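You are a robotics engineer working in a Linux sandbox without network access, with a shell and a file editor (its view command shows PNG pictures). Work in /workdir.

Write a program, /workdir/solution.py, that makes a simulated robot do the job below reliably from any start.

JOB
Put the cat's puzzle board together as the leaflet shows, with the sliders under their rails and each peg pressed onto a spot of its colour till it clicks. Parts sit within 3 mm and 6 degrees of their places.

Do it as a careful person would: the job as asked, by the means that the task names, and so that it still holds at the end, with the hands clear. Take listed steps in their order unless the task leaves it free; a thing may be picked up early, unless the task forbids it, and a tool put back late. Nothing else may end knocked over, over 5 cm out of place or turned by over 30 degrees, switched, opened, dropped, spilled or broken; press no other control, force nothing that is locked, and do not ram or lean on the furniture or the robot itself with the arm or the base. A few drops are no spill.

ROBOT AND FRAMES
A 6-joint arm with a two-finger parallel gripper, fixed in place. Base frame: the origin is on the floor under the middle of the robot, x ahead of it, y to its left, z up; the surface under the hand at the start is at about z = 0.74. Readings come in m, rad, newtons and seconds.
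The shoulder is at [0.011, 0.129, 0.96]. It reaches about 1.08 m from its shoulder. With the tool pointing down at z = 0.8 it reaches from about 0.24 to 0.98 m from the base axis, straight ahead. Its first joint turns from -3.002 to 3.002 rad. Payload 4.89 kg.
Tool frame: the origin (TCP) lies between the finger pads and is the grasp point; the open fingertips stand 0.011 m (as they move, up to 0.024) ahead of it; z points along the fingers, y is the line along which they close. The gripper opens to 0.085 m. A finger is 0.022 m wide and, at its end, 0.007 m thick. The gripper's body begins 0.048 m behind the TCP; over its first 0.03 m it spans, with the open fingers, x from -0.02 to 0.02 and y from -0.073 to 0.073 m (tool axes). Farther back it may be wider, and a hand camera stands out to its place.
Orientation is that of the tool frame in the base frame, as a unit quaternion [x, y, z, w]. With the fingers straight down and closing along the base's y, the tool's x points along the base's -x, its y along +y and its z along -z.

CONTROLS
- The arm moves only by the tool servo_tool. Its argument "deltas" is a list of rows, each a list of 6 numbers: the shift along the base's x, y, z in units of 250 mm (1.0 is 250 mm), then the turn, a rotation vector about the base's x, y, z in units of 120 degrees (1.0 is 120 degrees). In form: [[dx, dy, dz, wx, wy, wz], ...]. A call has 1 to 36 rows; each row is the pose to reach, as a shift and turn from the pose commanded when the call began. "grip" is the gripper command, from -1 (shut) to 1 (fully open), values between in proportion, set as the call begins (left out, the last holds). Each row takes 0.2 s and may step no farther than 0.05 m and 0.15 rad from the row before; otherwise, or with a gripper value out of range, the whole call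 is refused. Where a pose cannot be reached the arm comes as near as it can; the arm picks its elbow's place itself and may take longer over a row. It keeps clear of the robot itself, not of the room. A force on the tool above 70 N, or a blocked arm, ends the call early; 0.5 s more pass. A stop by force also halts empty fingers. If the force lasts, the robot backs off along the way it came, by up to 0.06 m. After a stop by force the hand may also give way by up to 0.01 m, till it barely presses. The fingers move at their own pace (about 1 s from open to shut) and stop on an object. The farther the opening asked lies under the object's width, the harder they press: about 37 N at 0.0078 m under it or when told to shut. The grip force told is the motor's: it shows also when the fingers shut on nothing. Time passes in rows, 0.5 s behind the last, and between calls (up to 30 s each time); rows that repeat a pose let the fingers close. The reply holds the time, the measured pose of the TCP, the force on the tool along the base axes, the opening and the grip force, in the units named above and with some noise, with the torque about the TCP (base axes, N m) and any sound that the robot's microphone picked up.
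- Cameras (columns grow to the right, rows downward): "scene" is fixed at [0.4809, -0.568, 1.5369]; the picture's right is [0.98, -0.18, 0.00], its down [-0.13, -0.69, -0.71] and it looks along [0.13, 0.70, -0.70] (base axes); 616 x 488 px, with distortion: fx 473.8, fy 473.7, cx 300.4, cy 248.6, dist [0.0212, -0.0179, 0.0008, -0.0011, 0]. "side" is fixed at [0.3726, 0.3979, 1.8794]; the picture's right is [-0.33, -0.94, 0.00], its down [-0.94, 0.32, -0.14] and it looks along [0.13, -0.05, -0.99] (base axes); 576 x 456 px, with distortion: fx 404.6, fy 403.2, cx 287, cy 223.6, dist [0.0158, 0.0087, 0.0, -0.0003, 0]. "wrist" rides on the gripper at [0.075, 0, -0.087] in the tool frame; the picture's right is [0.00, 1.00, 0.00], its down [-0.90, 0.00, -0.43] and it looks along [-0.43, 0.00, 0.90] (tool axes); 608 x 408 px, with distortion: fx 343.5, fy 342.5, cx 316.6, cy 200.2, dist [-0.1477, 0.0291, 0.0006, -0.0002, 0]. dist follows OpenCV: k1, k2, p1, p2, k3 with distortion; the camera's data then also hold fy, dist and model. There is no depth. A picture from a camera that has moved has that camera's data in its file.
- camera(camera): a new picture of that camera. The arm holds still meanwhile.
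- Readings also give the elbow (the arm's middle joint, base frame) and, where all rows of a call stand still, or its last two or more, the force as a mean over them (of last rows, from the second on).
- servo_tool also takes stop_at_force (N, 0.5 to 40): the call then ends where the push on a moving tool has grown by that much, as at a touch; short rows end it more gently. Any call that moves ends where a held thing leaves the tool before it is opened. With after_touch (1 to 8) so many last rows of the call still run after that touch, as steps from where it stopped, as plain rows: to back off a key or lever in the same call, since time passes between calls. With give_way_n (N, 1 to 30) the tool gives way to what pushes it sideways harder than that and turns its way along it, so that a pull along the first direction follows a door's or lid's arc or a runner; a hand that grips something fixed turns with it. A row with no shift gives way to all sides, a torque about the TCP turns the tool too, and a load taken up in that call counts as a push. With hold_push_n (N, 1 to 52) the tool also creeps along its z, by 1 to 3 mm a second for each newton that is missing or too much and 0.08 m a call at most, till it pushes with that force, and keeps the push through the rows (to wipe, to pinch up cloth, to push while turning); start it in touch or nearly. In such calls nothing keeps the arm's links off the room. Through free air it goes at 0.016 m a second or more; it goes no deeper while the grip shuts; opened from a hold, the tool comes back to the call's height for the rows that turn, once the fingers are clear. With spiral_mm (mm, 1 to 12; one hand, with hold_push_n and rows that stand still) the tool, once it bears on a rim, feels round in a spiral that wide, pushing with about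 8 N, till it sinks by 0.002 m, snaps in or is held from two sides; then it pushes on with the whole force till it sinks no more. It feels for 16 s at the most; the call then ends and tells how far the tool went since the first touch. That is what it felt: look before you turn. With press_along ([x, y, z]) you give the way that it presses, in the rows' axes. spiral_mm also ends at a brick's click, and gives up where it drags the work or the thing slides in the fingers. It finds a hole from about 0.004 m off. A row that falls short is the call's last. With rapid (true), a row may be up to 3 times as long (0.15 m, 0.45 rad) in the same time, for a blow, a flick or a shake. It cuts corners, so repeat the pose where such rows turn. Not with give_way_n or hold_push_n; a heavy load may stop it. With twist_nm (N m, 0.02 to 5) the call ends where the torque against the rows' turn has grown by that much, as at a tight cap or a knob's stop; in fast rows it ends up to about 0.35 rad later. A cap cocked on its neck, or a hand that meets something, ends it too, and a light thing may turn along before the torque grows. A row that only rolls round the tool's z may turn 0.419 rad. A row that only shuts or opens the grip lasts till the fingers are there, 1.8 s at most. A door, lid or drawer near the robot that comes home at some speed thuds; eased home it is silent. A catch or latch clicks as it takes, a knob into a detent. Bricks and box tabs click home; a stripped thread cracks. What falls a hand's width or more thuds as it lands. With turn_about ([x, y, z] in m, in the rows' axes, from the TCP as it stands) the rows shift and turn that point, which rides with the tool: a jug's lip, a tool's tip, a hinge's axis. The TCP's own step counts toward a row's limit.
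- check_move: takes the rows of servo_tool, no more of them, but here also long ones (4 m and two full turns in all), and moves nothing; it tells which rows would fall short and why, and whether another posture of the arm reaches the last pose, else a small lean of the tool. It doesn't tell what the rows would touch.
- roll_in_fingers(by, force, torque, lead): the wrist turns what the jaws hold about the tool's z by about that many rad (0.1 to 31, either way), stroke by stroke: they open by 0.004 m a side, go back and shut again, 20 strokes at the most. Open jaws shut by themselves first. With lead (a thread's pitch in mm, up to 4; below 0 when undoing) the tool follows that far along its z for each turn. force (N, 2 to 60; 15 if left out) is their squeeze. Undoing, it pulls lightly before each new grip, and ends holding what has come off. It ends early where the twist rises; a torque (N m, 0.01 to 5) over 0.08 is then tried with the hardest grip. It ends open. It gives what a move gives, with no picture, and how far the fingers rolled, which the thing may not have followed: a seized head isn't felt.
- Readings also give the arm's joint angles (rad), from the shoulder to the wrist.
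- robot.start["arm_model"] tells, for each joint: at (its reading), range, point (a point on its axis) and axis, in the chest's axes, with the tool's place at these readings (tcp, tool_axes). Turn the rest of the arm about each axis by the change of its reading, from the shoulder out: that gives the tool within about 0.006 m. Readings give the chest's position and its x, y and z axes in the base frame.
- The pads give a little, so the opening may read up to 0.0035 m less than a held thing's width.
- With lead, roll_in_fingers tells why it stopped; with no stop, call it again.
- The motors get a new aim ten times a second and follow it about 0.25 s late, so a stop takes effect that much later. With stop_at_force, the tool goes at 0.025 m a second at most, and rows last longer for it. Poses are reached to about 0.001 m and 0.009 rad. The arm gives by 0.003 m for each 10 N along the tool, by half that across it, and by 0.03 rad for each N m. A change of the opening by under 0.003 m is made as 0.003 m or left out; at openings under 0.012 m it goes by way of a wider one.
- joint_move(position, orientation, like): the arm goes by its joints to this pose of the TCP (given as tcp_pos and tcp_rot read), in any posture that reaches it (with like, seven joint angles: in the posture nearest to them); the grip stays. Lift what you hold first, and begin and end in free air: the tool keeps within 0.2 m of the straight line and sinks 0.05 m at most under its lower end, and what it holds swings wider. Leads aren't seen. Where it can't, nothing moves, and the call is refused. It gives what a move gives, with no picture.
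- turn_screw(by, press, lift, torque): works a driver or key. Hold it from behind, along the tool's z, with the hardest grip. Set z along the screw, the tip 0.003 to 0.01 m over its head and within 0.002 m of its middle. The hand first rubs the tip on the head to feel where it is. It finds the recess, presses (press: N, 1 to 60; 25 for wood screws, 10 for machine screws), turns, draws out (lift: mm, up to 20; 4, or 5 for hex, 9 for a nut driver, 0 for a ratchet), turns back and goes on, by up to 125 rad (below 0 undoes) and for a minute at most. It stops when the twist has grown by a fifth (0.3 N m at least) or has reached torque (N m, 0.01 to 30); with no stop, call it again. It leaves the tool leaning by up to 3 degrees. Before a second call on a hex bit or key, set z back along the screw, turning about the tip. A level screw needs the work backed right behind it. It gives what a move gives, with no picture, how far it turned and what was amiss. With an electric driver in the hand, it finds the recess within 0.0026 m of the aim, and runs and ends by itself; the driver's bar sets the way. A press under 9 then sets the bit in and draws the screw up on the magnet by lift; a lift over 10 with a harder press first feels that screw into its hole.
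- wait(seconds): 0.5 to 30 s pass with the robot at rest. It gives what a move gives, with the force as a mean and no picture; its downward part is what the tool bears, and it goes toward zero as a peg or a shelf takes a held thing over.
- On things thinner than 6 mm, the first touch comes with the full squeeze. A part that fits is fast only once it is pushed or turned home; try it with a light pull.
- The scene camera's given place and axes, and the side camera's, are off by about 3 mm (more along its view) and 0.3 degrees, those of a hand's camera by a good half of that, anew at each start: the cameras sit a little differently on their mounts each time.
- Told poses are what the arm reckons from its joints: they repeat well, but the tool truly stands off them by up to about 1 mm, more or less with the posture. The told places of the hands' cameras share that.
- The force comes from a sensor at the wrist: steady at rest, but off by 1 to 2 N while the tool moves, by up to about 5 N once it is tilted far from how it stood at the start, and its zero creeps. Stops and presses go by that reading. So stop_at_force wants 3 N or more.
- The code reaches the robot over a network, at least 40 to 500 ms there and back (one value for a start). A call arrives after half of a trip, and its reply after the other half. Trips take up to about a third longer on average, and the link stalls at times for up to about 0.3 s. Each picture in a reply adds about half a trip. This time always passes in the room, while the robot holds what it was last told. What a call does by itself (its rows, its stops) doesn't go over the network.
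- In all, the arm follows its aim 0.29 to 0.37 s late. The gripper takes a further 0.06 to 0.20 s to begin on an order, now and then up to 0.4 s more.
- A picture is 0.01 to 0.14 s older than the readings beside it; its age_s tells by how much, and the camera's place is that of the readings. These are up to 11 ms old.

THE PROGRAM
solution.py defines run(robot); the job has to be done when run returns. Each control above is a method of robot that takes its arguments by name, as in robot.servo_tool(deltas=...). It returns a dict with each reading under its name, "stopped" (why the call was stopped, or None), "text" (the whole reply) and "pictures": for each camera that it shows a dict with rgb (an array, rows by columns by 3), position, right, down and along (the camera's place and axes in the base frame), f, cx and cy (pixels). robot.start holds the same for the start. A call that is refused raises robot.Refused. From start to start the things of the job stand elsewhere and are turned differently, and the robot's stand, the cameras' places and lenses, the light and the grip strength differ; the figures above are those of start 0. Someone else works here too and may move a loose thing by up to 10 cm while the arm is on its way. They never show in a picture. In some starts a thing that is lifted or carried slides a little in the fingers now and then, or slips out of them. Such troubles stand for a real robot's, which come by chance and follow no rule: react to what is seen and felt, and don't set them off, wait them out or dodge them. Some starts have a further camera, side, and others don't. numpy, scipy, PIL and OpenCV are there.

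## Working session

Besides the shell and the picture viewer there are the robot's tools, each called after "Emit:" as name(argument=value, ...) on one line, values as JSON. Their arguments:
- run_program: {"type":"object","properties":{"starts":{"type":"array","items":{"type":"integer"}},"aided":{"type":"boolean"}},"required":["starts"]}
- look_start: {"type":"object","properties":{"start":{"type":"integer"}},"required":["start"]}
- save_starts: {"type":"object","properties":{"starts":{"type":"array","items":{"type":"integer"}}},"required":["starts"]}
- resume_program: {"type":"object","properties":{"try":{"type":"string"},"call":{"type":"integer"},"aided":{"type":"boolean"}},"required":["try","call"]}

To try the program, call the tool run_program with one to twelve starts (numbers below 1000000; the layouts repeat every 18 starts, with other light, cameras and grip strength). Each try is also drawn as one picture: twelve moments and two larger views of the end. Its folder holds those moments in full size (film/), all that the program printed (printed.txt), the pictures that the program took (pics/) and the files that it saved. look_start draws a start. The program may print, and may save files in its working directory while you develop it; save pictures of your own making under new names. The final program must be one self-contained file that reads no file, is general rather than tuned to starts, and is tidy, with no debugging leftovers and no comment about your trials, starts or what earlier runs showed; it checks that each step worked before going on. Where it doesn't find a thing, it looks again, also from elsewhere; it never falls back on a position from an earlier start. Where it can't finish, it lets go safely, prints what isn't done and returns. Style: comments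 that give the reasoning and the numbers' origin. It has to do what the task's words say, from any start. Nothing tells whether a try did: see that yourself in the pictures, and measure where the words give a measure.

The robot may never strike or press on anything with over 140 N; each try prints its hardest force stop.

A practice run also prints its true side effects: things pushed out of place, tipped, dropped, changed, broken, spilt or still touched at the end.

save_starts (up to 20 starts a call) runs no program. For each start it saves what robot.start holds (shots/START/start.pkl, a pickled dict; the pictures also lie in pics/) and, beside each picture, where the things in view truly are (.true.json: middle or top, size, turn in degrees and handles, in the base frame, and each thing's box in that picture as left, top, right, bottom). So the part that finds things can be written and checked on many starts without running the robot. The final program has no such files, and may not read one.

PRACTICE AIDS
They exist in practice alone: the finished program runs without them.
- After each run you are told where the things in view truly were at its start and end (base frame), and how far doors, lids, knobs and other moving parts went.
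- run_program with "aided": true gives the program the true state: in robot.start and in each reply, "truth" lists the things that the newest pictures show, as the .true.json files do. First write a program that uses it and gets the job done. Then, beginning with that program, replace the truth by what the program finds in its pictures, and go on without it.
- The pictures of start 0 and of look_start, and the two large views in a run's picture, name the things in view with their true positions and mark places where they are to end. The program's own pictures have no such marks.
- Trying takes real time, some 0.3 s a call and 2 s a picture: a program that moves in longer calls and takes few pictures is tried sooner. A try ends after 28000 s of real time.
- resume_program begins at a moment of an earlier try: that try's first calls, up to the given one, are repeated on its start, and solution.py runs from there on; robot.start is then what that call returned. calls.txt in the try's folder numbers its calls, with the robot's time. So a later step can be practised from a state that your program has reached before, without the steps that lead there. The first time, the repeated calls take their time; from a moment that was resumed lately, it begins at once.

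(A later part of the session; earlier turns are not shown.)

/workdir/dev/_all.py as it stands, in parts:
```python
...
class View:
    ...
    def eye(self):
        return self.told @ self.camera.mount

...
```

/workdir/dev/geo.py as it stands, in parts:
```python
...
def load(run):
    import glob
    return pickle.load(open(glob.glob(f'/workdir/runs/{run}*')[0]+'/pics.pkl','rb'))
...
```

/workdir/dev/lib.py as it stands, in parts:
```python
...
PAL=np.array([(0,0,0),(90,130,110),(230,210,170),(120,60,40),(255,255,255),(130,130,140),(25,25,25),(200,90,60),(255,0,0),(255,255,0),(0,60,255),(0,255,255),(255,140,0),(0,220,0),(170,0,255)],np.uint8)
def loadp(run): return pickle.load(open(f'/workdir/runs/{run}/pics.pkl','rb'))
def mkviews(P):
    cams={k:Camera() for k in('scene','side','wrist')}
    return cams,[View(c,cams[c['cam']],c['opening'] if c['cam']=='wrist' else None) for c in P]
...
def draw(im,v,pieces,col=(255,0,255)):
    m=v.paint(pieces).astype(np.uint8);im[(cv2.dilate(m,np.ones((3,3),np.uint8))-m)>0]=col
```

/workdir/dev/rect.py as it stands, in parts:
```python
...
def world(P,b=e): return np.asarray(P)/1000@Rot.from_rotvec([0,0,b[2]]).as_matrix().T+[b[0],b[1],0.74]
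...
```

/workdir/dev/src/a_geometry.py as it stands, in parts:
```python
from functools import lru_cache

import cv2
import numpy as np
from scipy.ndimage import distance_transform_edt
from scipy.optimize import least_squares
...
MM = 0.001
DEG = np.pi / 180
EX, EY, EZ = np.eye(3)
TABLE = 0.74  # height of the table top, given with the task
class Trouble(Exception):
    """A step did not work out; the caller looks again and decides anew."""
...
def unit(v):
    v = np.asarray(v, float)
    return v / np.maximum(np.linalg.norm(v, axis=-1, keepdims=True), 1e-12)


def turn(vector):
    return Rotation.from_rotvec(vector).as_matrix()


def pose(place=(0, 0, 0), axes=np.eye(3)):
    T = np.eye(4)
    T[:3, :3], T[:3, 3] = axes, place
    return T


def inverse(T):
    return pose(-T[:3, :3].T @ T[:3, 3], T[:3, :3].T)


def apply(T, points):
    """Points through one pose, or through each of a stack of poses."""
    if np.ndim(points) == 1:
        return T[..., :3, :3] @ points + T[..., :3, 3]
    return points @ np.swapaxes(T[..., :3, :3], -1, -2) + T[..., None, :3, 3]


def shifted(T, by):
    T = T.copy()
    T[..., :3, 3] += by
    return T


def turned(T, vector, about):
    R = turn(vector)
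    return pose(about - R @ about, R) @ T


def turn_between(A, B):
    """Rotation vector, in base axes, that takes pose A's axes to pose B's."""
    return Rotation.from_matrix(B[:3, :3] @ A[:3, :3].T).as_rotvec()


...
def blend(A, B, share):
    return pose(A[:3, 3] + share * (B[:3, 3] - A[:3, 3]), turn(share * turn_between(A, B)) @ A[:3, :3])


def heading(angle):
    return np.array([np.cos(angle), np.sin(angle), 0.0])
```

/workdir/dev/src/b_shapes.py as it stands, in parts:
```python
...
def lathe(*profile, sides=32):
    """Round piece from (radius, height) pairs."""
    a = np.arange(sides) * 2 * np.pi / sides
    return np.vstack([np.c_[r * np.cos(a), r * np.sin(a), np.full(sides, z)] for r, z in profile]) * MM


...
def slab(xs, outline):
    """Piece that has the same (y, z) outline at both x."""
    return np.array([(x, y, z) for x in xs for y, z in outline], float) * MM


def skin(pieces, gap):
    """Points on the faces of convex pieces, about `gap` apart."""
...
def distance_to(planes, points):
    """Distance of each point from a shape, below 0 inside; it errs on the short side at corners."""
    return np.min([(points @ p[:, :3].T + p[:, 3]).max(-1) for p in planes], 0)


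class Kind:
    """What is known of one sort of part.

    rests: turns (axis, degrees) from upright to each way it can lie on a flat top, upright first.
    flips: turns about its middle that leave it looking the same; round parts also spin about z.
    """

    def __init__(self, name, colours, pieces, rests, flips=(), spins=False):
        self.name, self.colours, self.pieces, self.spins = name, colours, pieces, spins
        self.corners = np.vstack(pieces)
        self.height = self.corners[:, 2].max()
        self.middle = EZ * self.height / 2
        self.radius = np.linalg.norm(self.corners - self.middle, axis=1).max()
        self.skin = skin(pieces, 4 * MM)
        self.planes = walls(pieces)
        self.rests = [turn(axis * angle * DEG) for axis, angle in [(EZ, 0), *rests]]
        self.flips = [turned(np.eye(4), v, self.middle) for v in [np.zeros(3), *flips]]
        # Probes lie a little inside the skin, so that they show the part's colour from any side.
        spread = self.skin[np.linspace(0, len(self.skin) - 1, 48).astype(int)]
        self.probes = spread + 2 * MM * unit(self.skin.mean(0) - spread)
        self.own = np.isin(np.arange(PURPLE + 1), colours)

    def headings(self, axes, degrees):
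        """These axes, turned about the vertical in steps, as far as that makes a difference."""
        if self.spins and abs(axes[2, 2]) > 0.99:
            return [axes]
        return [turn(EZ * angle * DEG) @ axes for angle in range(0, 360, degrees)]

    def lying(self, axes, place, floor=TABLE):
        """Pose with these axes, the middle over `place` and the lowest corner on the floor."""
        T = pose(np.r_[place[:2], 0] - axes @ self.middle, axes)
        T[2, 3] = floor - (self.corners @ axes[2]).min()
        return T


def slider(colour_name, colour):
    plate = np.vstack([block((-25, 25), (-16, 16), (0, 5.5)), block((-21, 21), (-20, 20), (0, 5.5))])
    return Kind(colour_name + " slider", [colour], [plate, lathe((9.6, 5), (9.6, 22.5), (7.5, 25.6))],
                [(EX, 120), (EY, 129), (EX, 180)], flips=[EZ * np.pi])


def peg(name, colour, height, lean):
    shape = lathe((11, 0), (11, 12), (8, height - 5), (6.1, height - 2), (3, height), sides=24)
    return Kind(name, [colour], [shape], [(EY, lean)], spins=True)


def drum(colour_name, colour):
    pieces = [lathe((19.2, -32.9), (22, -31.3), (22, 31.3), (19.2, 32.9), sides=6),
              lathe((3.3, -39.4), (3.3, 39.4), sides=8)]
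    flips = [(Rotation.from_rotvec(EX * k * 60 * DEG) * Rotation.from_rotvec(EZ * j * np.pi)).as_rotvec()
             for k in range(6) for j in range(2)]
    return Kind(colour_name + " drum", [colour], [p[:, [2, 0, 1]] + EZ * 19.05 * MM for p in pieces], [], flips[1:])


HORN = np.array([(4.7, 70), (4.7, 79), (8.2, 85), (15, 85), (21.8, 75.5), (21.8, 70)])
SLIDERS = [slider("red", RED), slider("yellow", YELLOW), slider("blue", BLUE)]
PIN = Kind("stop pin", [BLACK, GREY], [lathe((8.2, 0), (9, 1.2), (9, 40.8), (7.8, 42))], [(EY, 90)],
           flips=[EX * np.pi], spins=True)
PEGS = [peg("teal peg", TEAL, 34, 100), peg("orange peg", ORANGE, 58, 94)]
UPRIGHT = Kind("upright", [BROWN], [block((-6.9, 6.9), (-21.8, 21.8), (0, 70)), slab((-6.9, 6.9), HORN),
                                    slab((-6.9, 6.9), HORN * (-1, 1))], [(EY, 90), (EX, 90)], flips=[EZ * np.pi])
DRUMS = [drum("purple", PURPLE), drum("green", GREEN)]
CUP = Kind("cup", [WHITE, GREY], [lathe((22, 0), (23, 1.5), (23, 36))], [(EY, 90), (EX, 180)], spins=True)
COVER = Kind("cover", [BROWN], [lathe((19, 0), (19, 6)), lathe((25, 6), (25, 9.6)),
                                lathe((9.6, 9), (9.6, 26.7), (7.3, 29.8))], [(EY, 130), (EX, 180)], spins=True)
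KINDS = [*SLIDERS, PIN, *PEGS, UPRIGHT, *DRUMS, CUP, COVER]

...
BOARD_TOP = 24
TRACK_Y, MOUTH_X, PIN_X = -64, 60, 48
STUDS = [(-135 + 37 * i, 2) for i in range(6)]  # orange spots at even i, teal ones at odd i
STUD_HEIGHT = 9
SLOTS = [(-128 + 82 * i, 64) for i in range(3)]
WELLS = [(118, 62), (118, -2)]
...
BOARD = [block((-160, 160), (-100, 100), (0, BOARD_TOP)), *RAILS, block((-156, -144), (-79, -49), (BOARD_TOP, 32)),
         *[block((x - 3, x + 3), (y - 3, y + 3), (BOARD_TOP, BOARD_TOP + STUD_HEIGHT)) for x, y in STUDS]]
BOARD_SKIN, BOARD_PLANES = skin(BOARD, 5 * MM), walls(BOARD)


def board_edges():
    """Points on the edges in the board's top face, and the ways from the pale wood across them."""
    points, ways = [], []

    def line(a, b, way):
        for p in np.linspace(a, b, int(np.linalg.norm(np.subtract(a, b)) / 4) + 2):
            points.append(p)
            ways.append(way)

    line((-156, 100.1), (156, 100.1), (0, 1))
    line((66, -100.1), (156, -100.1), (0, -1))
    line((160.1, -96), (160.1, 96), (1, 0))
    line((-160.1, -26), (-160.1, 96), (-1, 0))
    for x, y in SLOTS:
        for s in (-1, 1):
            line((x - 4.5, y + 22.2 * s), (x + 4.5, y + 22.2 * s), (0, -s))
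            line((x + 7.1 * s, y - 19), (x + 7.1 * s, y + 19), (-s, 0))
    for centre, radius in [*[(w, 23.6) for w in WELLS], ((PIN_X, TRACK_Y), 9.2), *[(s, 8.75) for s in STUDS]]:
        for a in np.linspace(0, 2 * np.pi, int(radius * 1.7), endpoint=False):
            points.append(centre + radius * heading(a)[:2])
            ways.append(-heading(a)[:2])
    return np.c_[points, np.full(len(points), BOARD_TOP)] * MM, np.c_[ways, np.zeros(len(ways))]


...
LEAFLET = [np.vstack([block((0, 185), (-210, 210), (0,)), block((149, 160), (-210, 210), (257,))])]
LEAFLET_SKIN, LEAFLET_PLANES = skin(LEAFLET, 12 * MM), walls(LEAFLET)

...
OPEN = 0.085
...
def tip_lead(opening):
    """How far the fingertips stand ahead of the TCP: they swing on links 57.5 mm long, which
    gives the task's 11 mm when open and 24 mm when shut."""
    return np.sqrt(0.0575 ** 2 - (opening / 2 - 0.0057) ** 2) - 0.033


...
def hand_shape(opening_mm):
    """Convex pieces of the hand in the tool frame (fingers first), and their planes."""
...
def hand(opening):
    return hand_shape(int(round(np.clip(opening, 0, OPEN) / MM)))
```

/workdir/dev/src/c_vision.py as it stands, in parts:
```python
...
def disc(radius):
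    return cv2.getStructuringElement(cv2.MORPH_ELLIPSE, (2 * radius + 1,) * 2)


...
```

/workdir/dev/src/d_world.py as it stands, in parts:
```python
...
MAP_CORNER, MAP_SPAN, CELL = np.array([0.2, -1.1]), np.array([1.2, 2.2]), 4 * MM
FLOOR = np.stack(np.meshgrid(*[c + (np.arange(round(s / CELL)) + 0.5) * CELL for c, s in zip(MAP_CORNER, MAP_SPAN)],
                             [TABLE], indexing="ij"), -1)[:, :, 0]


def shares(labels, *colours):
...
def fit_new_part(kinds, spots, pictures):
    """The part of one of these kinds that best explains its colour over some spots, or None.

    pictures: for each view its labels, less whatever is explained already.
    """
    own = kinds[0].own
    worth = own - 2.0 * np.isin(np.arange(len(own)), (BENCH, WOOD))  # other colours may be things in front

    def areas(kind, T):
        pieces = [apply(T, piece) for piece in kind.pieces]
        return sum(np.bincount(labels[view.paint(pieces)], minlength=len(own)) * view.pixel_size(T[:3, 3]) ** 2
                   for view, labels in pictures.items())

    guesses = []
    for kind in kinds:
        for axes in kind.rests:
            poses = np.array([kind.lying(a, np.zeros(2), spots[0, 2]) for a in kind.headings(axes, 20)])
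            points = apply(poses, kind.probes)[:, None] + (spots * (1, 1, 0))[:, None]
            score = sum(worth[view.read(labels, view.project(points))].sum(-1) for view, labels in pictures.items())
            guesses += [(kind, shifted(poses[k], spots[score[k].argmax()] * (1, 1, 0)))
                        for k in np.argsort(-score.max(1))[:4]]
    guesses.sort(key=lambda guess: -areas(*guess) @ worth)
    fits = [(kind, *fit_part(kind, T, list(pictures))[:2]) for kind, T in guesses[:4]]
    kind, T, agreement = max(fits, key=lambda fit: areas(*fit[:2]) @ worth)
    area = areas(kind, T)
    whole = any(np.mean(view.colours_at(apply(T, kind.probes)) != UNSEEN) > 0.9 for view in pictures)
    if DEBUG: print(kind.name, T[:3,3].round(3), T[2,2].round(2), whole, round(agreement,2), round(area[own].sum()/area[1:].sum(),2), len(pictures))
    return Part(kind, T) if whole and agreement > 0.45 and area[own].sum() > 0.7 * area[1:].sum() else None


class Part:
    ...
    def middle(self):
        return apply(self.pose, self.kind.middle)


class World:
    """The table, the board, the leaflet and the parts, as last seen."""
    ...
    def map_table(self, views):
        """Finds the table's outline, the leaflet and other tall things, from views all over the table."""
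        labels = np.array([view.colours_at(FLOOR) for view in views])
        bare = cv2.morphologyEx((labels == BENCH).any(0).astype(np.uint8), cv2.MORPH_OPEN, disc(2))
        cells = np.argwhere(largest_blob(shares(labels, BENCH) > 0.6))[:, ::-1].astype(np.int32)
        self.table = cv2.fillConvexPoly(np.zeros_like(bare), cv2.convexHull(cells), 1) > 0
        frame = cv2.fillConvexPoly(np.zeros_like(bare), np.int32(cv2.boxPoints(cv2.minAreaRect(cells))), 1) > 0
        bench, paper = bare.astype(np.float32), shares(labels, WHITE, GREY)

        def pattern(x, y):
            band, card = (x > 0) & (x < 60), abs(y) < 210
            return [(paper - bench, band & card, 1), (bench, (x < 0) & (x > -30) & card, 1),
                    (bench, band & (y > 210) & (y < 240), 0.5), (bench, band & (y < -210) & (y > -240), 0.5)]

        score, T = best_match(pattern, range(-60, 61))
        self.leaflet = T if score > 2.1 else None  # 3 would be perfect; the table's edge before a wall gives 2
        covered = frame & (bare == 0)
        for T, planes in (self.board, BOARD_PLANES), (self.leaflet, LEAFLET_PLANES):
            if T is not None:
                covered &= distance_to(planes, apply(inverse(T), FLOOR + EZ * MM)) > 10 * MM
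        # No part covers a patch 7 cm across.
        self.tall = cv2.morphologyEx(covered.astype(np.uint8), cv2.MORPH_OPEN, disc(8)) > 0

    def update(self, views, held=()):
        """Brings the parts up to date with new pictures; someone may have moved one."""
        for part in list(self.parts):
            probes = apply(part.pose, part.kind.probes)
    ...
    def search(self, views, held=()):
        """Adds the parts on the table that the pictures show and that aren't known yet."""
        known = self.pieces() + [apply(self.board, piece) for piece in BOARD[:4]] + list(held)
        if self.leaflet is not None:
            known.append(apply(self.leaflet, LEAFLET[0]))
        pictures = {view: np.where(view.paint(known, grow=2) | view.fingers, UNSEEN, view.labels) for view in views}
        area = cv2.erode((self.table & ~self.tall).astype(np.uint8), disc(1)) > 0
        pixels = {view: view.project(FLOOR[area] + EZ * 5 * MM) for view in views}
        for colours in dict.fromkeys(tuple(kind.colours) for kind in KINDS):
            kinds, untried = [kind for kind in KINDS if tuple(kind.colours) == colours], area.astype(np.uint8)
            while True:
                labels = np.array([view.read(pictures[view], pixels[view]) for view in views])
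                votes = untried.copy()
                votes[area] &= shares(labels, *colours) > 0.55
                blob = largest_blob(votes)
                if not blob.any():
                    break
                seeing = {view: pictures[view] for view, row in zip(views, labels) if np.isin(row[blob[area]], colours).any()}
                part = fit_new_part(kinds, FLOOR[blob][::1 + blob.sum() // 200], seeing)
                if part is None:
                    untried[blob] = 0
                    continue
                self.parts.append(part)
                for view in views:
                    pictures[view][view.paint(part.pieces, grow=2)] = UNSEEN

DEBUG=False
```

```bash
cd /workdir/dev && python - <<'E'
p='/workdir/dev/src/d_world.py'
s=open(p).read()
s=s.replace('''    if DEBUG: print(kind.name, T[:3,3].round(3), T[2,2].round(2), whole, round(agreement,2), round(area[own].sum()/area[1:].sum(),2), len(pictures))
''','').replace("\nDEBUG=False\n","")
s=s.replace("agreement > 0.45 and area[own].sum() > 0.7 * area[1:].sum()","agreement > 0.6 and area[own].sum() > 0.6 * area[1:].sum()")
s=s.replace("for kind in KINDS):\n            kinds,","for kind in KINDS[::-1]):  # a cup's grey inside is no pin\n            kinds,")
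s=s.replace("area = cv2.erode((self.table & ~self.tall).astype(np.uint8), disc(1)) > 0","area = self.table & ~self.tall & (FROM_BASE < REACH + 0.05)")
s=s.replace('''[:, :, 0]
''','''[:, :, 0]
FROM_BASE, REACH = np.linalg.norm(FLOOR[..., :2], axis=2), 1.13  # the shoulder's 1.08 m, counted from the base
''',1)
s=s.replace('''        self.tall = cv2.morphologyEx(covered.astype(np.uint8), cv2.MORPH_OPEN, disc(8)) > 0
''','''        self.tall = cv2.morphologyEx(covered.astype(np.uint8), cv2.MORPH_OPEN, disc(8)) > 0
        # The wall and other people's tables begin behind and beside this one.
        beyond = cv2.dilate(frame.astype(np.uint8), disc(25)) == 0
        self.tall |= beyond & (FLOOR[..., 0] > FLOOR[self.table][:, 0].min())
''')
s+='''

class Relief:
    """The height of whatever stands on each square mm, spread sideways by three margins.

    What is above this relief can also come straight down from higher up.
    """
    TIGHT, ROOMY, WIDE = range(3)  # margins of 2, 8 and 48 mm: for fingers, for the hand, for the arm's links

    def __init__(self, world, without=None):
        def heights(points, cell):
            grid = np.zeros(np.rint(MAP_SPAN / cell).astype(int), np.int16)
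            np.maximum.at(grid, self.cells(points, grid), np.rint((points[:, 2] - TABLE) / MM).astype(np.int16))
            return grid

        big = world.tall * np.int16(270)  # as high as the leaflet, the tallest thing about
        if world.leaflet is not None:
            big = np.maximum(big, heights(apply(world.leaflet, LEAFLET_SKIN), CELL))
        big = cv2.dilate(big, disc(1))
        fine = heights(np.vstack([apply(world.board, BOARD_SKIN)] +
                                 [apply(part.pose, part.kind.skin) for part in world.parts if part is not without]), MM)
        fine = np.maximum(fine, cv2.resize(big, fine.shape[::-1], interpolation=cv2.INTER_NEAREST))
        tight = cv2.dilate(fine, disc(2))
        self.maps = [tight, cv2.dilate(tight, disc(6)), cv2.dilate(tight[2::4, 2::4].copy(), disc(12))]

    @staticmethod
    def cells(points, grid):
        return tuple(np.clip((points[..., k] - MAP_CORNER[k]) * (n / MAP_SPAN[k]), 0, n - 1).astype(np.int32)
                     for k, n in enumerate(grid.shape))

    def headroom(self, points, margin):
        """How far the lowest of these points is above the relief."""
        grid = self.maps[margin]
        return (points[..., 2] - grid[self.cells(points, grid)] * MM).min(-1) - TABLE
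'''
open(p,'w').write(s)
p='/workdir/dev/src/b_shapes.py'
s=open(p).read()
s=s.replace("skin(pieces, 4 * MM)","skin(pieces, 2 * MM)").replace("skin(BOARD, 5 * MM)","skin(BOARD, 2.5 * MM)").replace("skin(LEAFLET, 12 * MM)","skin(LEAFLET, 5 * MM)")
open(p,'w').write(s)
E
cat > src/e_arm.py <<'E'


# ---------------------------------------------------------------- the arm

class Linkage:
    """The arm's kinematics, from its model in robot.start. Joints 2 to 4 are parallel, so there is
    a closed form; the posture is the one that the arm starts in, with the elbow up."""

    def __init__(self, start):
        model, real = start["arm_model"], [0, 1, 3, 4, 5, 6]  # the third of the seven readings never moves
        chest = np.array(start["chest position"], float)
        self.at, self.limits = np.array(model["at"])[real], np.array(model["range"])[real]
        self.points, self.axes = np.array(model["point"])[real] + chest, unit(np.array(model["axis"])[real])
        self.home = pose(model["tcp"] + chest, Rotation.from_matrix(np.array(model["tool_axes"]).T).as_matrix())
        links = np.diff(self.points, axis=0)
        self.upper, self.fore = np.linalg.norm(np.cross(links[1:3], self.axes[1]), axis=1)
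        self.aside, self.wrist = links[:4].sum(0) @ self.axes[1], -links[4] @ self.axes[4]
        self.hand = (self.home[:3, 3] - self.points[4]) @ self.axes[5]
        self.zero = 0
        self.zero = self.at - self.solve(self.home)[0]

    def solve(self, T):
        """For tool poses: the joint angles, the reach to spare (below 0: too far), and points along
        the middle of the forearm and the wrist."""
        def dot(a, b):
            return np.sum(a * b, -1)

        x, y, z = (T[..., :3, k] for k in range(3))
        last = T[..., :3, 3] - z * self.hand - self.points[0]
        away = np.maximum(np.hypot(last[..., 0], last[..., 1]), self.aside)
        q1 = np.arctan2(last[..., 1], last[..., 0]) - np.arcsin(self.aside / away)
        out = np.stack([np.cos(q1), np.sin(q1), 0 * q1], -1)
        side = np.cross(EZ, out)
        fifth = unit(np.cross(side, z))
        first = last + fifth * self.wrist
        r, h = dot(first, out), first[..., 2]
        q3 = np.arccos(np.clip((r * r + h * h - self.upper ** 2 - self.fore ** 2) / (2 * self.upper * self.fore), -1, 1))
        q2 = np.arctan2(r, h) - np.arctan2(self.fore * np.sin(q3), self.upper + self.fore * np.cos(q3))
        q4 = q2 + q3 + np.arctan2(-fifth[..., 2], -dot(fifth, out))
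        angles = np.stack([q1, q2, q3, q4, np.arccos(dot(z, side)), np.arctan2(-dot(y, fifth), dot(x, fifth))], -1)
        elbow = self.upper * (out * np.sin(q2)[..., None] + EZ * np.cos(q2)[..., None])
        bend = first - side * self.aside
        # Each of the wrist's housings stands out some 4 cm behind its joint.
        tubes = [(elbow, bend, 14), (bend - side * 0.04, first, 7), (first + fifth * 0.04, last, 6)]
        links = np.concatenate([np.linspace(a, b, n, axis=-2) for a, b, n in tubes], -2)
        return angles + self.zero, self.upper + self.fore - np.hypot(r, h), links + self.points[0]

    def tool(self, angles):
        T = self.home
        for axis, point, change in list(zip(self.axes, self.points, angles - self.at))[::-1]:
            T = turned(T, axis * change, point)
        return T


LINK_RADIUS = 48 * MM  # the wrist's housings, with a few mm to spare


class Arm:
    """Moves the tool to poses in the base frame and keeps the latest readings."""

    def __init__(self, robot):
        self.robot, self.linkage = robot, Linkage(robot.start)
        self.pose = self.linkage.home
        self.take(robot.start)

    def take(self, reading, axes=np.eye(3)):
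        """The reading of the tool's turn is noisy, so the turn asked for stands unless they clearly differ."""
        self.reading, self.opening = reading, reading["opening"]
        read = pose(reading["tcp_pos"], Rotation.from_quat(reading["tcp_rot"]).as_matrix())
        asked = pose(reading["tcp_pos"], axes)
        self.pose = asked if np.linalg.norm(turn_between(asked, read)) < 0.02 else read

    def follow(self, poses, step=0.045, pause=0, opening=None, **options):
        """Goes through the poses in rows of `step` and 0.14 rad at most. Returns why it stopped early, or None."""
        rows = [self.pose]
        for T in poses:
            start = rows[-1]
            count = int(max(np.linalg.norm(T[:3, 3] - start[:3, 3]) / step, np.linalg.norm(turn_between(start, T)) / 0.14))
            rows += [blend(start, T, (k + 1) / (count + 1)) for k in range(count + 1)]
        rows += rows[-1:] * pause
        if opening is not None:
            options["grip"] = float(np.clip(2 * opening / OPEN - 1, -1, 1))
        while len(rows) > 1:
            # A row's turn is a rotation vector from the call's first pose, which holds up to half a turn.
            start, batch = rows[0], rows[1:21]
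            deltas = [np.r_[(T[:3, 3] - start[:3, 3]) / 0.25, turn_between(start, T) / (120 * DEG)].tolist() for T in batch]
            self.take(self.robot.servo_tool(deltas=deltas, **options), batch[-1][:3, :3])
            if self.reading["stopped"]:
                return self.reading["stopped"]
            rows = rows[len(batch):]
        return None

    def move(self, T, within=2 * MM, **options):
        """Straight to a pose through free air; what the joints' friction leaves over is made up."""
        for _ in range(4):
            stopped = self.follow([T], **options)
            if stopped:
                raise Trouble(stopped)
            if np.linalg.norm(self.pose[:3, 3] - T[:3, 3]) < within:
                return
        if np.linalg.norm(self.pose[:3, 3] - T[:3, 3]) > 3 * MM:
            raise Trouble("the arm doesn't get to its pose")

    def feel(self, T, force):
        """Slowly towards a pose; tells whether something was touched on the way."""
        stopped = self.follow([T], step=5 * MM, stop_at_force=force)
        if stopped and "force" not in stopped:
            raise Trouble(stopped)
        return bool(stopped)

    def set_jaws(self, opening):
        self.follow([self.pose], opening=opening)

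    def reachable(self, T):
        """The pose, drawn in towards the base as far as it has to be."""
        for _ in range(3):
            lack = np.maximum(2 * MM - self.linkage.solve(T)[1], 0)
            T = shifted(T, -unit((T[..., :3, 3] - self.linkage.points[0]) * (1, 1, 0)) * lack[..., None])
        return T

    def lifted(self, T, relief, cloud, gap):
        """Poses raised till the cloud (in the tool frame) and the links pass `gap` above everything."""
        room = np.minimum(relief.headroom(apply(T, cloud), Relief.ROOMY),
                          relief.headroom(self.linkage.solve(T)[2], Relief.WIDE) - LINK_RADIUS + gap)
        return self.reachable(shifted(T, np.maximum(gap - room, 0)[..., None] * EZ))

    def travel(self, goal, relief, cloud, gap=15 * MM, **options):
        """Up, across and down to the goal, no higher than need be, since a part may slip out.

        The tool goes straight, which keeps it over the table, and turns as the joints would, which
        keeps them off their limits.
        """
        ends = self.linkage.solve(np.array([self.pose, goal]))[0]
        count = int(max(np.linalg.norm(goal[:3, 3] - self.pose[:3, 3]) / 0.04, np.abs(ends[1] - ends[0]).max() / 0.13)) + 1
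        way = np.array([self.linkage.tool(angles) for angles in np.linspace(*ends, 4 * count + 1)])
        way[:, :3, 3] = np.linspace(self.pose[:3, 3], goal[:3, 3], len(way))
        way[0], way[-1] = self.pose, goal
        way = self.reachable(way)
        # The arm lags and cuts corners, so it rises a row early; and it doesn't dip between two obstacles.
        lift = maximum_filter1d(self.lifted(way, relief, cloud, gap)[:, 2, 3] - way[:, 2, 3], 13)
        lift = np.minimum(np.maximum.accumulate(lift), np.maximum.accumulate(lift[::-1])[::-1])
        way = self.reachable(shifted(way, lift[:, None] * EZ))[::4]
        if lift[0] > 2 * MM:
            self.move(way[0], within=5 * MM, step=0.03)
        stopped = self.follow(way[1:], step=0.048, **options)
        if stopped:
            raise Trouble(stopped)
        if np.linalg.norm(self.pose[:3, 3] - goal[:3, 3]) > 2 * MM:
            self.move(goal, step=0.03)
E
sed -i 's/import distance_transform_edt/import distance_transform_edt, maximum_filter1d/' src/a_geometry.py
cat > src/f_plan.py <<'E'


# ---------------------------------------------------------------- grips and routes

PLAY = 10 * MM  # the jaws come over a part this much wider than it is
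STEEPEST = 51 * DEG  # with the tool leaning further, the hand or the wrist comes down to the table
BACK = 70 * MM  # from this far back along the tool the camera has the grip's spot in the middle of its picture


@lru_cache(None)
def hand_clouds(opening_mm):
    """Points on the fingers, close together, and on the rest of the hand, further apart."""
    pieces, _ = hand_shape(opening_mm)
    return skin(pieces[:4], 4 * MM), skin(pieces[4:], 12 * MM)


def hand_cloud(*openings):
    return np.vstack([cloud for opening in openings for cloud in hand_clouds(int(round(min(opening, OPEN) / MM)))])


@lru_cache(None)
def grips(kind):
    """All ways to hold a part: the tool's poses in the part's frame, the widths and the costs."""
    def width_under_pads(points, grow):
        under = (abs(points[:, 0]) < 11 * MM + grow) & (points[:, 2] < grow) & (points[:, 2] > -38 * MM - grow)
        return 2 * np.abs(points[under, 1]).max(initial=0), points[under]

    found = []
    for height, closing in kind.holds:
        down = -EZ if abs(closing[2]) < 0.5 else EX
        for pitch, depth in product(range(0, 190 if kind.spins else 360, 10), (2 * MM, 6 * MM, 10 * MM)):
            z = turn(closing * pitch * DEG) @ down
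            tips = pose(EZ * height * MM + z * depth, np.c_[np.cross(closing, z), closing, z])
            points = apply(inverse(tips), kind.skin)
            width, under = width_under_pads(points, 0)
            # The same feature has to be between the pads if they land 1.5 mm off.
            if width_under_pads(points, 1.5 * MM)[0] - width_under_pads(points, -1.5 * MM)[0] > 3 * MM:
                continue
            width = round(width / MM) * MM
            points[:, 2] += tip_lead(width)
            if not 0 < width < OPEN - 5 * MM or distance_to(hand(width + 3 * MM)[1][2:], points[::5]).min() < MM:
                continue
            touching = under[np.abs(under[:, 1]) > width / 2 - 1.2 * MM][:, [0, 2]]
            span = np.linalg.norm(np.ptp(touching, axis=0))
            # A long line of contact keeps the part from swinging, and so does a hold near its middle.
            cost = 0.6 * max(0, 1 - span / (20 * MM)) + 0.1 * MM / depth + 3 * abs(height * MM - kind.middle[2])
            tool = shifted(tips, -z * tip_lead(width))
            found += [(tool @ pose(axes=turn(EZ * roll)), width, cost) for roll in (0, np.pi)]
    return tuple(np.array(column) for column in zip(*found))


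class Planner:
    """Finds a chain of grips and rests on the table that gets a part to its place."""

    def __init__(self, linkage, world, part):
        self.linkage, self.world, self.kind, self.part = linkage, world, part.kind, part
        self.relief = Relief(world, without=part)
        self.grips, self.widths, self.own_costs = grips(part.kind)

    def tool_costs(self, tools, widths):
        """How awkward each tool pose is, with the jaws round a thing that wide; infinite if it can't be done."""
        costs = np.full(len(tools), np.inf)
        level = np.flatnonzero((-tools[:, 2, 2] > np.cos(STEEPEST)) & (abs(tools[:, 2, 1]) < 0.06))
        angles, spare, links = self.linkage.solve(tools[level])
        limits = self.linkage.limits
        fine = (spare > 3 * MM) & np.all((angles > limits[:, 0] + 0.12) & (angles < limits[:, 1] - 0.12), 1)
        fine &= self.relief.headroom(links, Relief.WIDE) > LINK_RADIUS
        costs[level[fine]] = (0.6 * np.arccos(np.minimum(-tools[level, 2, 2], 1)) ** 2 + 0.04 * abs(angles[:, 5]) +
                              0.5 * np.maximum(1 - spare / 0.03, 0) ** 2)[fine]
        for width in np.unique(widths):
            shut, wide = (hand_clouds(int(round(min(w, OPEN) / MM))) for w in (width, width + PLAY))
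            fingers = np.vstack([shut[0], wide[0]])
            rows = np.flatnonzero(np.isfinite(costs) & (widths == width))
            for cloud, margin, gap, penalty in ((fingers, Relief.TIGHT, 1.2 * MM, np.inf), (wide[1], Relief.ROOMY, 4 * MM, np.inf),
                                                (fingers, Relief.ROOMY, 1.2 * MM, 0.4)):
                costs[rows[self.relief.headroom(apply(tools[rows], cloud), margin) < gap]] += penalty
                rows = rows[np.isfinite(costs[rows])]
        return costs

    def options(self, T, usable=True, shifts=(np.zeros(3),)):
        """Per grip the least cost of holding the part at pose T, or at one that looks the same, and that pose.
        The cost is the worst over the shifts that the part goes through there."""
        alike = T @ self.kind.alike
        tools = (alike[:, None] @ self.grips)
        usable = np.broadcast_to(usable, tools.shape[:2])
        costs = np.full(usable.shape, np.inf)
        widths = np.broadcast_to(self.widths, usable.shape)[usable]
        costs[usable] = np.max([self.tool_costs(shifted(tools[usable], by), widths) for by in shifts], 0)
        return costs.min(0), alike[costs.argmin(0)]

    def free_spots(self, towards):
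        """Spots on the table with room all round, well within reach, best first."""
        free = self.world.table & (self.relief.maps[Relief.TIGHT][2::4, 2::4] == 0)
        room = cv2.distanceTransform(free.astype(np.uint8), cv2.DIST_L2, 5) * CELL
        detour = sum(np.linalg.norm(FLOOR - point, axis=2) for point in (self.part.middle, towards))
        score = np.minimum(room, 0.09) - 0.05 * detour - 0.3 * np.maximum(FROM_BASE - 0.78, 0)
        score[(room < self.kind.radius + 15 * MM) | (FROM_BASE > 0.92)] = -np.inf
        for _ in range(4):
            if np.isfinite(score.max()):
                spot = FLOOR.reshape(-1, 3)[score.argmax()]
                yield spot
                score[np.linalg.norm(FLOOR - spot, axis=2) < 0.1] = -np.inf

    def first_move(self, goal=None, shifts=None):
        """The first move of the cheapest route, or None. Without a goal any free spot will do."""
        here, froms = self.options(self.part.pose)
        here = here + self.own_costs
        best = None
        if goal is not None:
            # Parts go in from straight above; the tool may lean a little to reach the far side.
            there, tos = self.options(goal, -self.grips[:, 2, 2] > np.cos(21 * DEG), shifts)
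            there = there + 3 * (1 + self.grips[:, 2, 2]) ** 0.5
            k = np.argmin(here + there)
            best = Move(here[k] + there[k], self.grips[k], self.widths[k], froms[k], tos[k], True)
        if not np.isfinite(here).any() or (best and best.cost < REGRIP):
            return best if best and np.isfinite(best.cost) else None
        for spot in self.free_spots(self.part.middle if goal is None else goal[:3, 3]):
            rests = [self.kind.lying(axes, spot) for rest in self.kind.rests for axes in self.kind.headings(rest, 45)]
            costs, poses = (np.array(column) for column in zip(*map(self.options, rests)))
            onward = np.zeros(len(rests))  # cost from each rest to the goal
            if goal is not None:
                holding = there
                for _ in range(3):
                    onward = REGRIP + (costs + self.own_costs + holding).min(1)
                    holding = np.minimum(there, (costs + onward[:, None]).min(0))
            total = here + costs + onward[:, None]
            rest, k = np.unravel_index(total.argmin(), total.shape)
            if best is None or total[rest, k] < best.cost:
                best = Move(total[rest, k], self.grips[k], self.widths[k], froms[k], poses[rest, k], False)
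            if np.isfinite(best.cost):
                return best
        return None


REGRIP = 2.0  # the cost of setting a part down on the way, against that of an awkward grip
Move = namedtuple("Move", "cost grip width start end last")
E
python - <<'E'
p='/workdir/dev/src/a_geometry.py'
s=open(p).read()
s=s.replace("from functools import lru_cache\n","from collections import namedtuple\nfrom functools import lru_cache\nfrom itertools import product\n")
open(p,'w').write(s)
p='/workdir/dev/src/b_shapes.py'
s=open(p).read()
s=s.replace('''    flips: turns about its middle that leave it looking the same; round parts also spin about z.
    """

    def __init__(self, name, colours, pieces, rests, flips=(), spins=False):
        self.name, self.colours, self.pieces, self.spins = name, colours, pieces, spins
''','''    holds: where the jaws can take it, as a height on its axis and the line along which they close.
    flips: turns about its middle that leave it looking the same; round parts also spin about z.
    """

    def __init__(self, name, colours, pieces, rests, holds, flips=(), spins=False):
        self.name, self.colours, self.pieces, self.holds, self.spins = name, colours, pieces, holds, spins
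''')
s=s.replace('''        self.flips = [turned(np.eye(4), v, self.middle) for v in [np.zeros(3), *flips]]
''','''        self.alike = np.array([turned(pose(axes=turn(EZ * spin * DEG)), flip, self.middle)
                               for flip in [np.zeros(3), *flips] for spin in range(0, 360 if spins else 1, 15)])
''')
s=s.replace('''    return Kind(colour_name + " slider", [colour], [plate, lathe((9.6, 5), (9.6, 22.5), (7.5, 25.6))],
                [(EX, 120), (EY, 129), (EX, 180)], flips=[EZ * np.pi])''','''    holds = [(19, heading(angle * DEG)) for angle in range(0, 180, 15)] + [(3, EX), (3, EY)]
    return Kind(colour_name + " slider", [colour], [plate, lathe((9.6, 5), (9.6, 22.5), (7.5, 25.6))],
                [(EX, 120), (EY, 129), (EX, 180)], holds, flips=[EZ * np.pi])''')
s=s.replace('''def peg(name, colour, height, lean):''','''def peg(name, colour, height, lean, holds):''')
s=s.replace("[(EY, lean)], spins=True)","[(EY, lean)], [(z, EY) for z in holds] + [(height / 2, EZ)], spins=True)")
s=s.replace('''    return Kind(colour_name + " drum", [colour], [p[:, [2, 0, 1]] + EZ * 19.05 * MM for p in pieces], [], flips[1:])''','''    return Kind(colour_name + " drum", [colour], [p[:, [2, 0, 1]] + EZ * 19.05 * MM for p in pieces], [],
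                [(19, EY), (19, EX)], flips[1:])''')
s=s.replace('''           flips=[EX * np.pi], spins=True)''','''           [(36, EY), (28, EY), (21, EY)], flips=[EX * np.pi], spins=True)''')
s=s.replace('''peg("teal peg", TEAL, 34, 100), peg("orange peg", ORANGE, 58, 94)''','''peg("teal peg", TEAL, 34, 100, (11.5, 14)), peg("orange peg", ORANGE, 58, 94, (14, 22))''')
s=s.replace('''slab((-6.9, 6.9), HORN * (-1, 1))], [(EY, 90), (EX, 90)], flips=[EZ * np.pi])''','''slab((-6.9, 6.9), HORN * (-1, 1))], [(EY, 90), (EX, 90)],
               list(product((62, 45), (EX, EY))), flips=[EZ * np.pi])''')
s=s.replace('''[(EY, 90), (EX, 180)], spins=True)
COVER''','''[(EY, 90), (EX, 180)],
           [(28, EY), (18, EY)], spins=True)
COVER''')
s=s.replace('''[(EY, 130), (EX, 180)], spins=True)''','''[(EY, 130), (EX, 180)],
             [(22, EY), (8, EY)], spins=True)''')
s=s.replace('''def board_edges():''','''class Place:
    """Where a part belongs. `way` is the shift (mm) from there back to where it enters its hole or track."""

    def __init__(self, kind, x, y, z, way):
        self.kind, self.pose, self.way = kind, pose(np.array([x, y, BOARD_TOP + z]) * MM), np.array(way) * MM


# The leaflet's steps 2 to 11, in their order. Its view from above has the sliders side by side in
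# the middle of their track, and the purple drum nearer to the cups.
PLACES = [*[Place(kind, -103.2 + 50.5 * i, TRACK_Y, 0, (193 - 50.5 * i, 0, 0)) for i, kind in enumerate(SLIDERS)],
          Place(PIN, PIN_X, TRACK_Y, -16, (0, 0, 16)),
          *[Place(PEGS[1 - i % 2], *STUDS[i], 0, (0, 0, STUD_HEIGHT)) for i in (1, 3, 5, 0, 2, 4)],
          *[Place(UPRIGHT, *slot, -16, (0, 0, 16)) for slot in SLOTS],
          *[Place(kind, SLOTS[1 - i][0] + 41, SLOTS[0][1], 38.3, (0, 0, 35)) for i, kind in enumerate(DRUMS)],
          *[Place(CUP, *well, -16, (0, 0, 16)) for well in WELLS],
          *[Place(COVER, *well, 14, (0, 0, 6)) for well in WELLS]]


def board_edges():''')
open(p,'w').write(s)
E
cat > t2.py <<'E'
from lib import *
def loadw(s):
    d=pickle.load(open(f'/workdir/dev/world{s}.pkl','rb'));w=World()
    w.board,w.leaflet,w.table,w.tall=d['board'],d['leaflet'],d['table'],d['tall'];w.parts=[Part(KINDS[i],T) for i,T in d['parts']]
    return w
tilt=lambda T:int(round(np.degrees(np.arccos(min(1,-T[2,2])))))
if __name__=='__main__':
  t0=time.time();print([(k.name,len(grips(k)[0])) for k in KINDS],time.time()-t0,[len(c) for c in hand_clouds(30)])
  for s in map(int,sys.argv[1:]):
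    w=loadw(s);L=Linkage(pickle.load(open(f'/workdir/shots/{s}/start.pkl','rb')));n=0;t0=time.time();out=[]
    for pl in PLACES:
        goal=w.board@pl.pose;shifts=[np.zeros(3),w.board[:3,:3]@pl.way,w.board[:3,:3]@pl.way+EZ*0.03]
        cands=sorted([p for p in w.parts if p.kind is pl.kind and not p.place],key=lambda p:np.linalg.norm(p.middle-goal[:3,3]))
        txt=pl.kind.name+':'
        for p in cands:
            for it in range(4):
                m=Planner(L,w,p).first_move(goal,shifts)
                if m is None: txt+=f' NONE@{p.middle[:2]}';break
                n+=1;txt+=f' [{m.cost:.1f} w{m.width*1000:.0f} t{tilt(m.start@m.grip)}>{tilt(m.end@m.grip)} sp{L.solve(m.start@m.grip)[1]*1000:.0f}]'
                p.pose=m.end
                if m.last: p.place=pl;break
                k=np.argmax([r[2]@m.end[2,:3] if not p.kind.spins else -abs(r[2,2]-m.end[2,2]) for r in p.kind.rests])
                p.pose=max(m.end@p.kind.alike,key=lambda T:T[2,:3]@p.kind.rests[k][2])
            if p.place: break
        if txt.count('[')!=(2 if pl.kind in PEGS else 1) or 'NONE' in txt or s==int(sys.argv[1]) or '>0' not in txt: out.append(txt)
    print(s,n,'moves',round(time.time()-t0),'s\n  '+'\n  '.join(out))
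E
python t1.py 2 4 5 6 7 9 > /tmp/a.txt & python t1.py 10 12 13 14 16 17 > /tmp/b.txt; wait; cat /tmp/a.txt /tmp/b.txt | grep -v "mount\|rough"; python t2.py 2
```

```text
  times [2.5 2.1 0.5 3.1 3. ] 19 [] [ 1.078 -0.022]
   ['board d=[-0.3  0.2 -0.5] yaw -91.03/-91.0']
  times [2.6 2.3 0.2 3.4 3.2] 19 [] [ 0.898 -0.218]
   ['board d=[ 0.7 -0.5 -0.5] yaw -173.11/-173.0']
  times [2.6 2.2 0.9 3.5 3.2] 19 [] [1.054 0.162]
   ['board d=[ 0.1  0.2 -0.5] yaw -93.79/-94.0']
  times [2.8 2.5 0.4 3.6 2.8] 19 [] [0.966 0.062]
   ['board d=[ 0.5 -1.3 -0.5] yaw -90.03/-90.0']
  times [2.8 2.4 0.4 3.8 3.1] 19 [] [ 1.058 -0.018]
   ['board d=[ 0.6 -0.5 -0.5] yaw -89.11/-89.0']
  times [3.  2.4 0.5 3.6 3.7] 19 [] [1.034 0.13 ]
   ['board d=[ 0.1 -0.9 -0.5] yaw -89.13/-89.0']
  times [2.5 2.2 0.5 3.1 3.1] 19 [] [ 0.99  -0.022]
   ['board d=[ 0.2  0.5 -0.5] yaw -90.04/-90.0']
  times [2.6 2.4 0.2 3.3 3.1] 19 [] [ 1.022 -0.018]
   ['board d=[-1.2 -0.3 -0.5] yaw -95.03/-95.0']
  times [2.6 2.3 0.8 3.7 4.4] 19 [] [ 0.99 -0.07]
   ['board d=[ 0.7  0.5 -0.5] yaw 84.19/84.0']
  times [2.9 2.6 0.3 3.4 3. ] 19 [] [1.03 0.07]
   ['board d=[-0.3 -0.8 -0.5] yaw -90.67/-91.0']
  times [2.7 2.6 0.5 3.5 3.2] 19 [] [0.978 0.002]
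   ['board d=[-1.  -0.5 -0.5] yaw 1.37/1.0']
  times [2.9 2.7 0.4 3.4 3.2] 18 [('teal peg', 2)] [ 0.898 -0.174]
   ['board d=[ 0.6  0.9 -0.5] yaw -99.77/-100.0', 'short teal peg off 195.2 tilt 100/100']
[('red slider', 2130), ('yellow slider', 2130), ('blue slider', 2130), ('stop pin', 342), ('teal peg', 342), ('orange peg', 342), ('upright', 808), ('purple drum', 432), ('green drum', 432), ('cup', 228), ('cover', 184)] 3.2442257404327393 [842, 920]
2 27 moves 11 s
  red slider: [0.3 w19 t0>0 sp165]
  yellow slider: [0.2 w19 t0>0 sp261]
  blue slider: [0.2 w19 t0>0 sp133]
  stop pin: [0.3 w18 t0>0 sp28]
  teal peg: [3.4 w22 t50>50 sp54] [0.2 w22 t0>0 sp277]
  teal peg: [3.5 w22 t50>50 sp53] [0.3 w22 t0>0 sp276]
  teal peg: [3.4 w22 t50>50 sp265] [0.2 w22 t0>0 sp258]
  orange peg: [5.2 w22 t16>16 sp44] [3.0 w22 t44>50 sp99] [0.1 w21 t0>0 sp279]
  orange peg: [5.2 w22 t4>4 sp59] [3.0 w22 t44>50 sp112] [0.1 w21 t0>0 sp209]
  orange peg: [3.0 w22 t44>50 sp42] [0.1 w21 t0>0 sp223]
  upright: [0.4 w14 t10>10 sp38]
  upright: [1.1 w14 t20>20 sp13]
  upright: [0.0 w14 t0>0 sp270]
  purple drum: [0.1 w44 t0>0 sp342]
  green drum: [0.1 w44 t0>0 sp72]
  cup: [0.6 w46 t10>10 sp15]
  cup: [0.0 w46 t0>0 sp174]
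  cover: [0.1 w19 t0>0 sp169]
  cover: [0.8 w19 t10>10 sp11]
```

```bash
cd /workdir/dev && sed -i 's/ or s==int(sys.argv\[1\])//' t2.py && (python t2.py 4 5 6 7 9 10 > /tmp/a.txt & python t2.py 12 13 14 16 17 > /tmp/b.txt; wait; cat /tmp/a.txt /tmp/b.txt | grep -v "'red slider', " | grep -v "^  [a-z]* peg: \[[45]\.[0-9] w22 t[0-9]*>[0-9]* sp[0-9]*\] \[[0-9.]* w22 t[45][0-9]>[45][0-9] sp[0-9]*\] \[0.[0-3] w2. t0>0 sp[0-9]*\]$")
python - <<'E'
import sys; sys.path.insert(0,'/workdir/dev')
from lib import *
P=loadp('006_start17');cams,V=mkviews(P);w=pickle.load(open('/workdir/dev/world17.pkl','rb'))
ims=[]
for k in (3,4,7,8):
    im=np.array(P[k]['rgb'])
    for i,T in w['parts']: draw(im,V[k],Part(KINDS[i],T).pieces)
    ims+=[im,PAL[V[k].labels]]
grid(ims[:2]+ims[6:],2)
E
```

```text
4 24 moves 11 s
  teal peg: NONE@[ 0.891 -0.671] [5.6 w22 t0>0 sp28] [3.5 w22 t50>50 sp319] [0.3 w22 t0>0 sp163]
  teal peg: NONE@[ 0.891 -0.671]
5 29 moves 12 s
  teal peg: [6.1 w22 t30>30 sp10] [3.5 w22 t50>50 sp58] [0.3 w22 t0>0 sp290]
  upright: [2.5 w14 t30>30 sp19] [0.0 w14 t0>0 sp206]
  purple drum: [3.0 w44 t40>40 sp9] [0.1 w44 t0>0 sp209]
  cover: [0.7 w19 t10>10 sp19]
6 29 moves 11 s
  cover: [2.7 w19 t30>30 sp31] [0.1 w19 t0>0 sp207]
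7 30 moves 12 s
  upright: [0.7 w14 t10>10 sp9]
  purple drum: [2.6 w79 t10>10 sp21] [0.1 w44 t0>0 sp319]
9 25 moves 12 s
  red slider: [2.9 w19 t30>30 sp11] [0.2 w19 t0>0 sp279]
  blue slider: [1.3 w19 t20>20 sp21]
  orange peg: NONE@[0.968 0.008] [3.1 w22 t44>50 sp81] [0.1 w21 t0>0 sp224]
  orange peg: NONE@[0.968 0.008] [3.1 w22 t44>50 sp184] [0.1 w21 t0>0 sp224]
  orange peg: NONE@[0.968 0.008]
  upright: [0.7 w14 t10>10 sp11]
  cup: [0.6 w46 t10>10 sp14]
10 29 moves 13 s
  red slider: [0.7 w19 t10>10 sp45]
  blue slider: [3.3 w19 t40>40 sp11] [0.3 w19 t0>0 sp297]
  green drum: [1.0 w44 t20>20 sp26]
12 29 moves 12 s
  red slider: [0.8 w19 t10>10 sp34]
  purple drum: [1.2 w44 t20>20 sp13]
13 29 moves 11 s
  purple drum: [0.5 w44 t10>10 sp25]
  cover: [3.1 w19 t40>40 sp13] [0.1 w19 t0>0 sp201]
  cover: [1.0 w19 t20>20 sp28]
14 29 moves 11 s
  red slider: [0.8 w19 t10>10 sp23]
  teal peg: [7.0 w22 t50>50 sp5] [3.5 w22 t50>50 sp73] [0.3 w22 t0>0 sp210]
  upright: [2.4 w14 t30>30 sp27] [0.0 w14 t0>0 sp275]
16 26 moves 9 s
  upright: [0.5 w44 t10>10 sp24]
  cover: [1.2 w19 t20>20 sp11]
17 24 moves 9 s
  teal peg:
```

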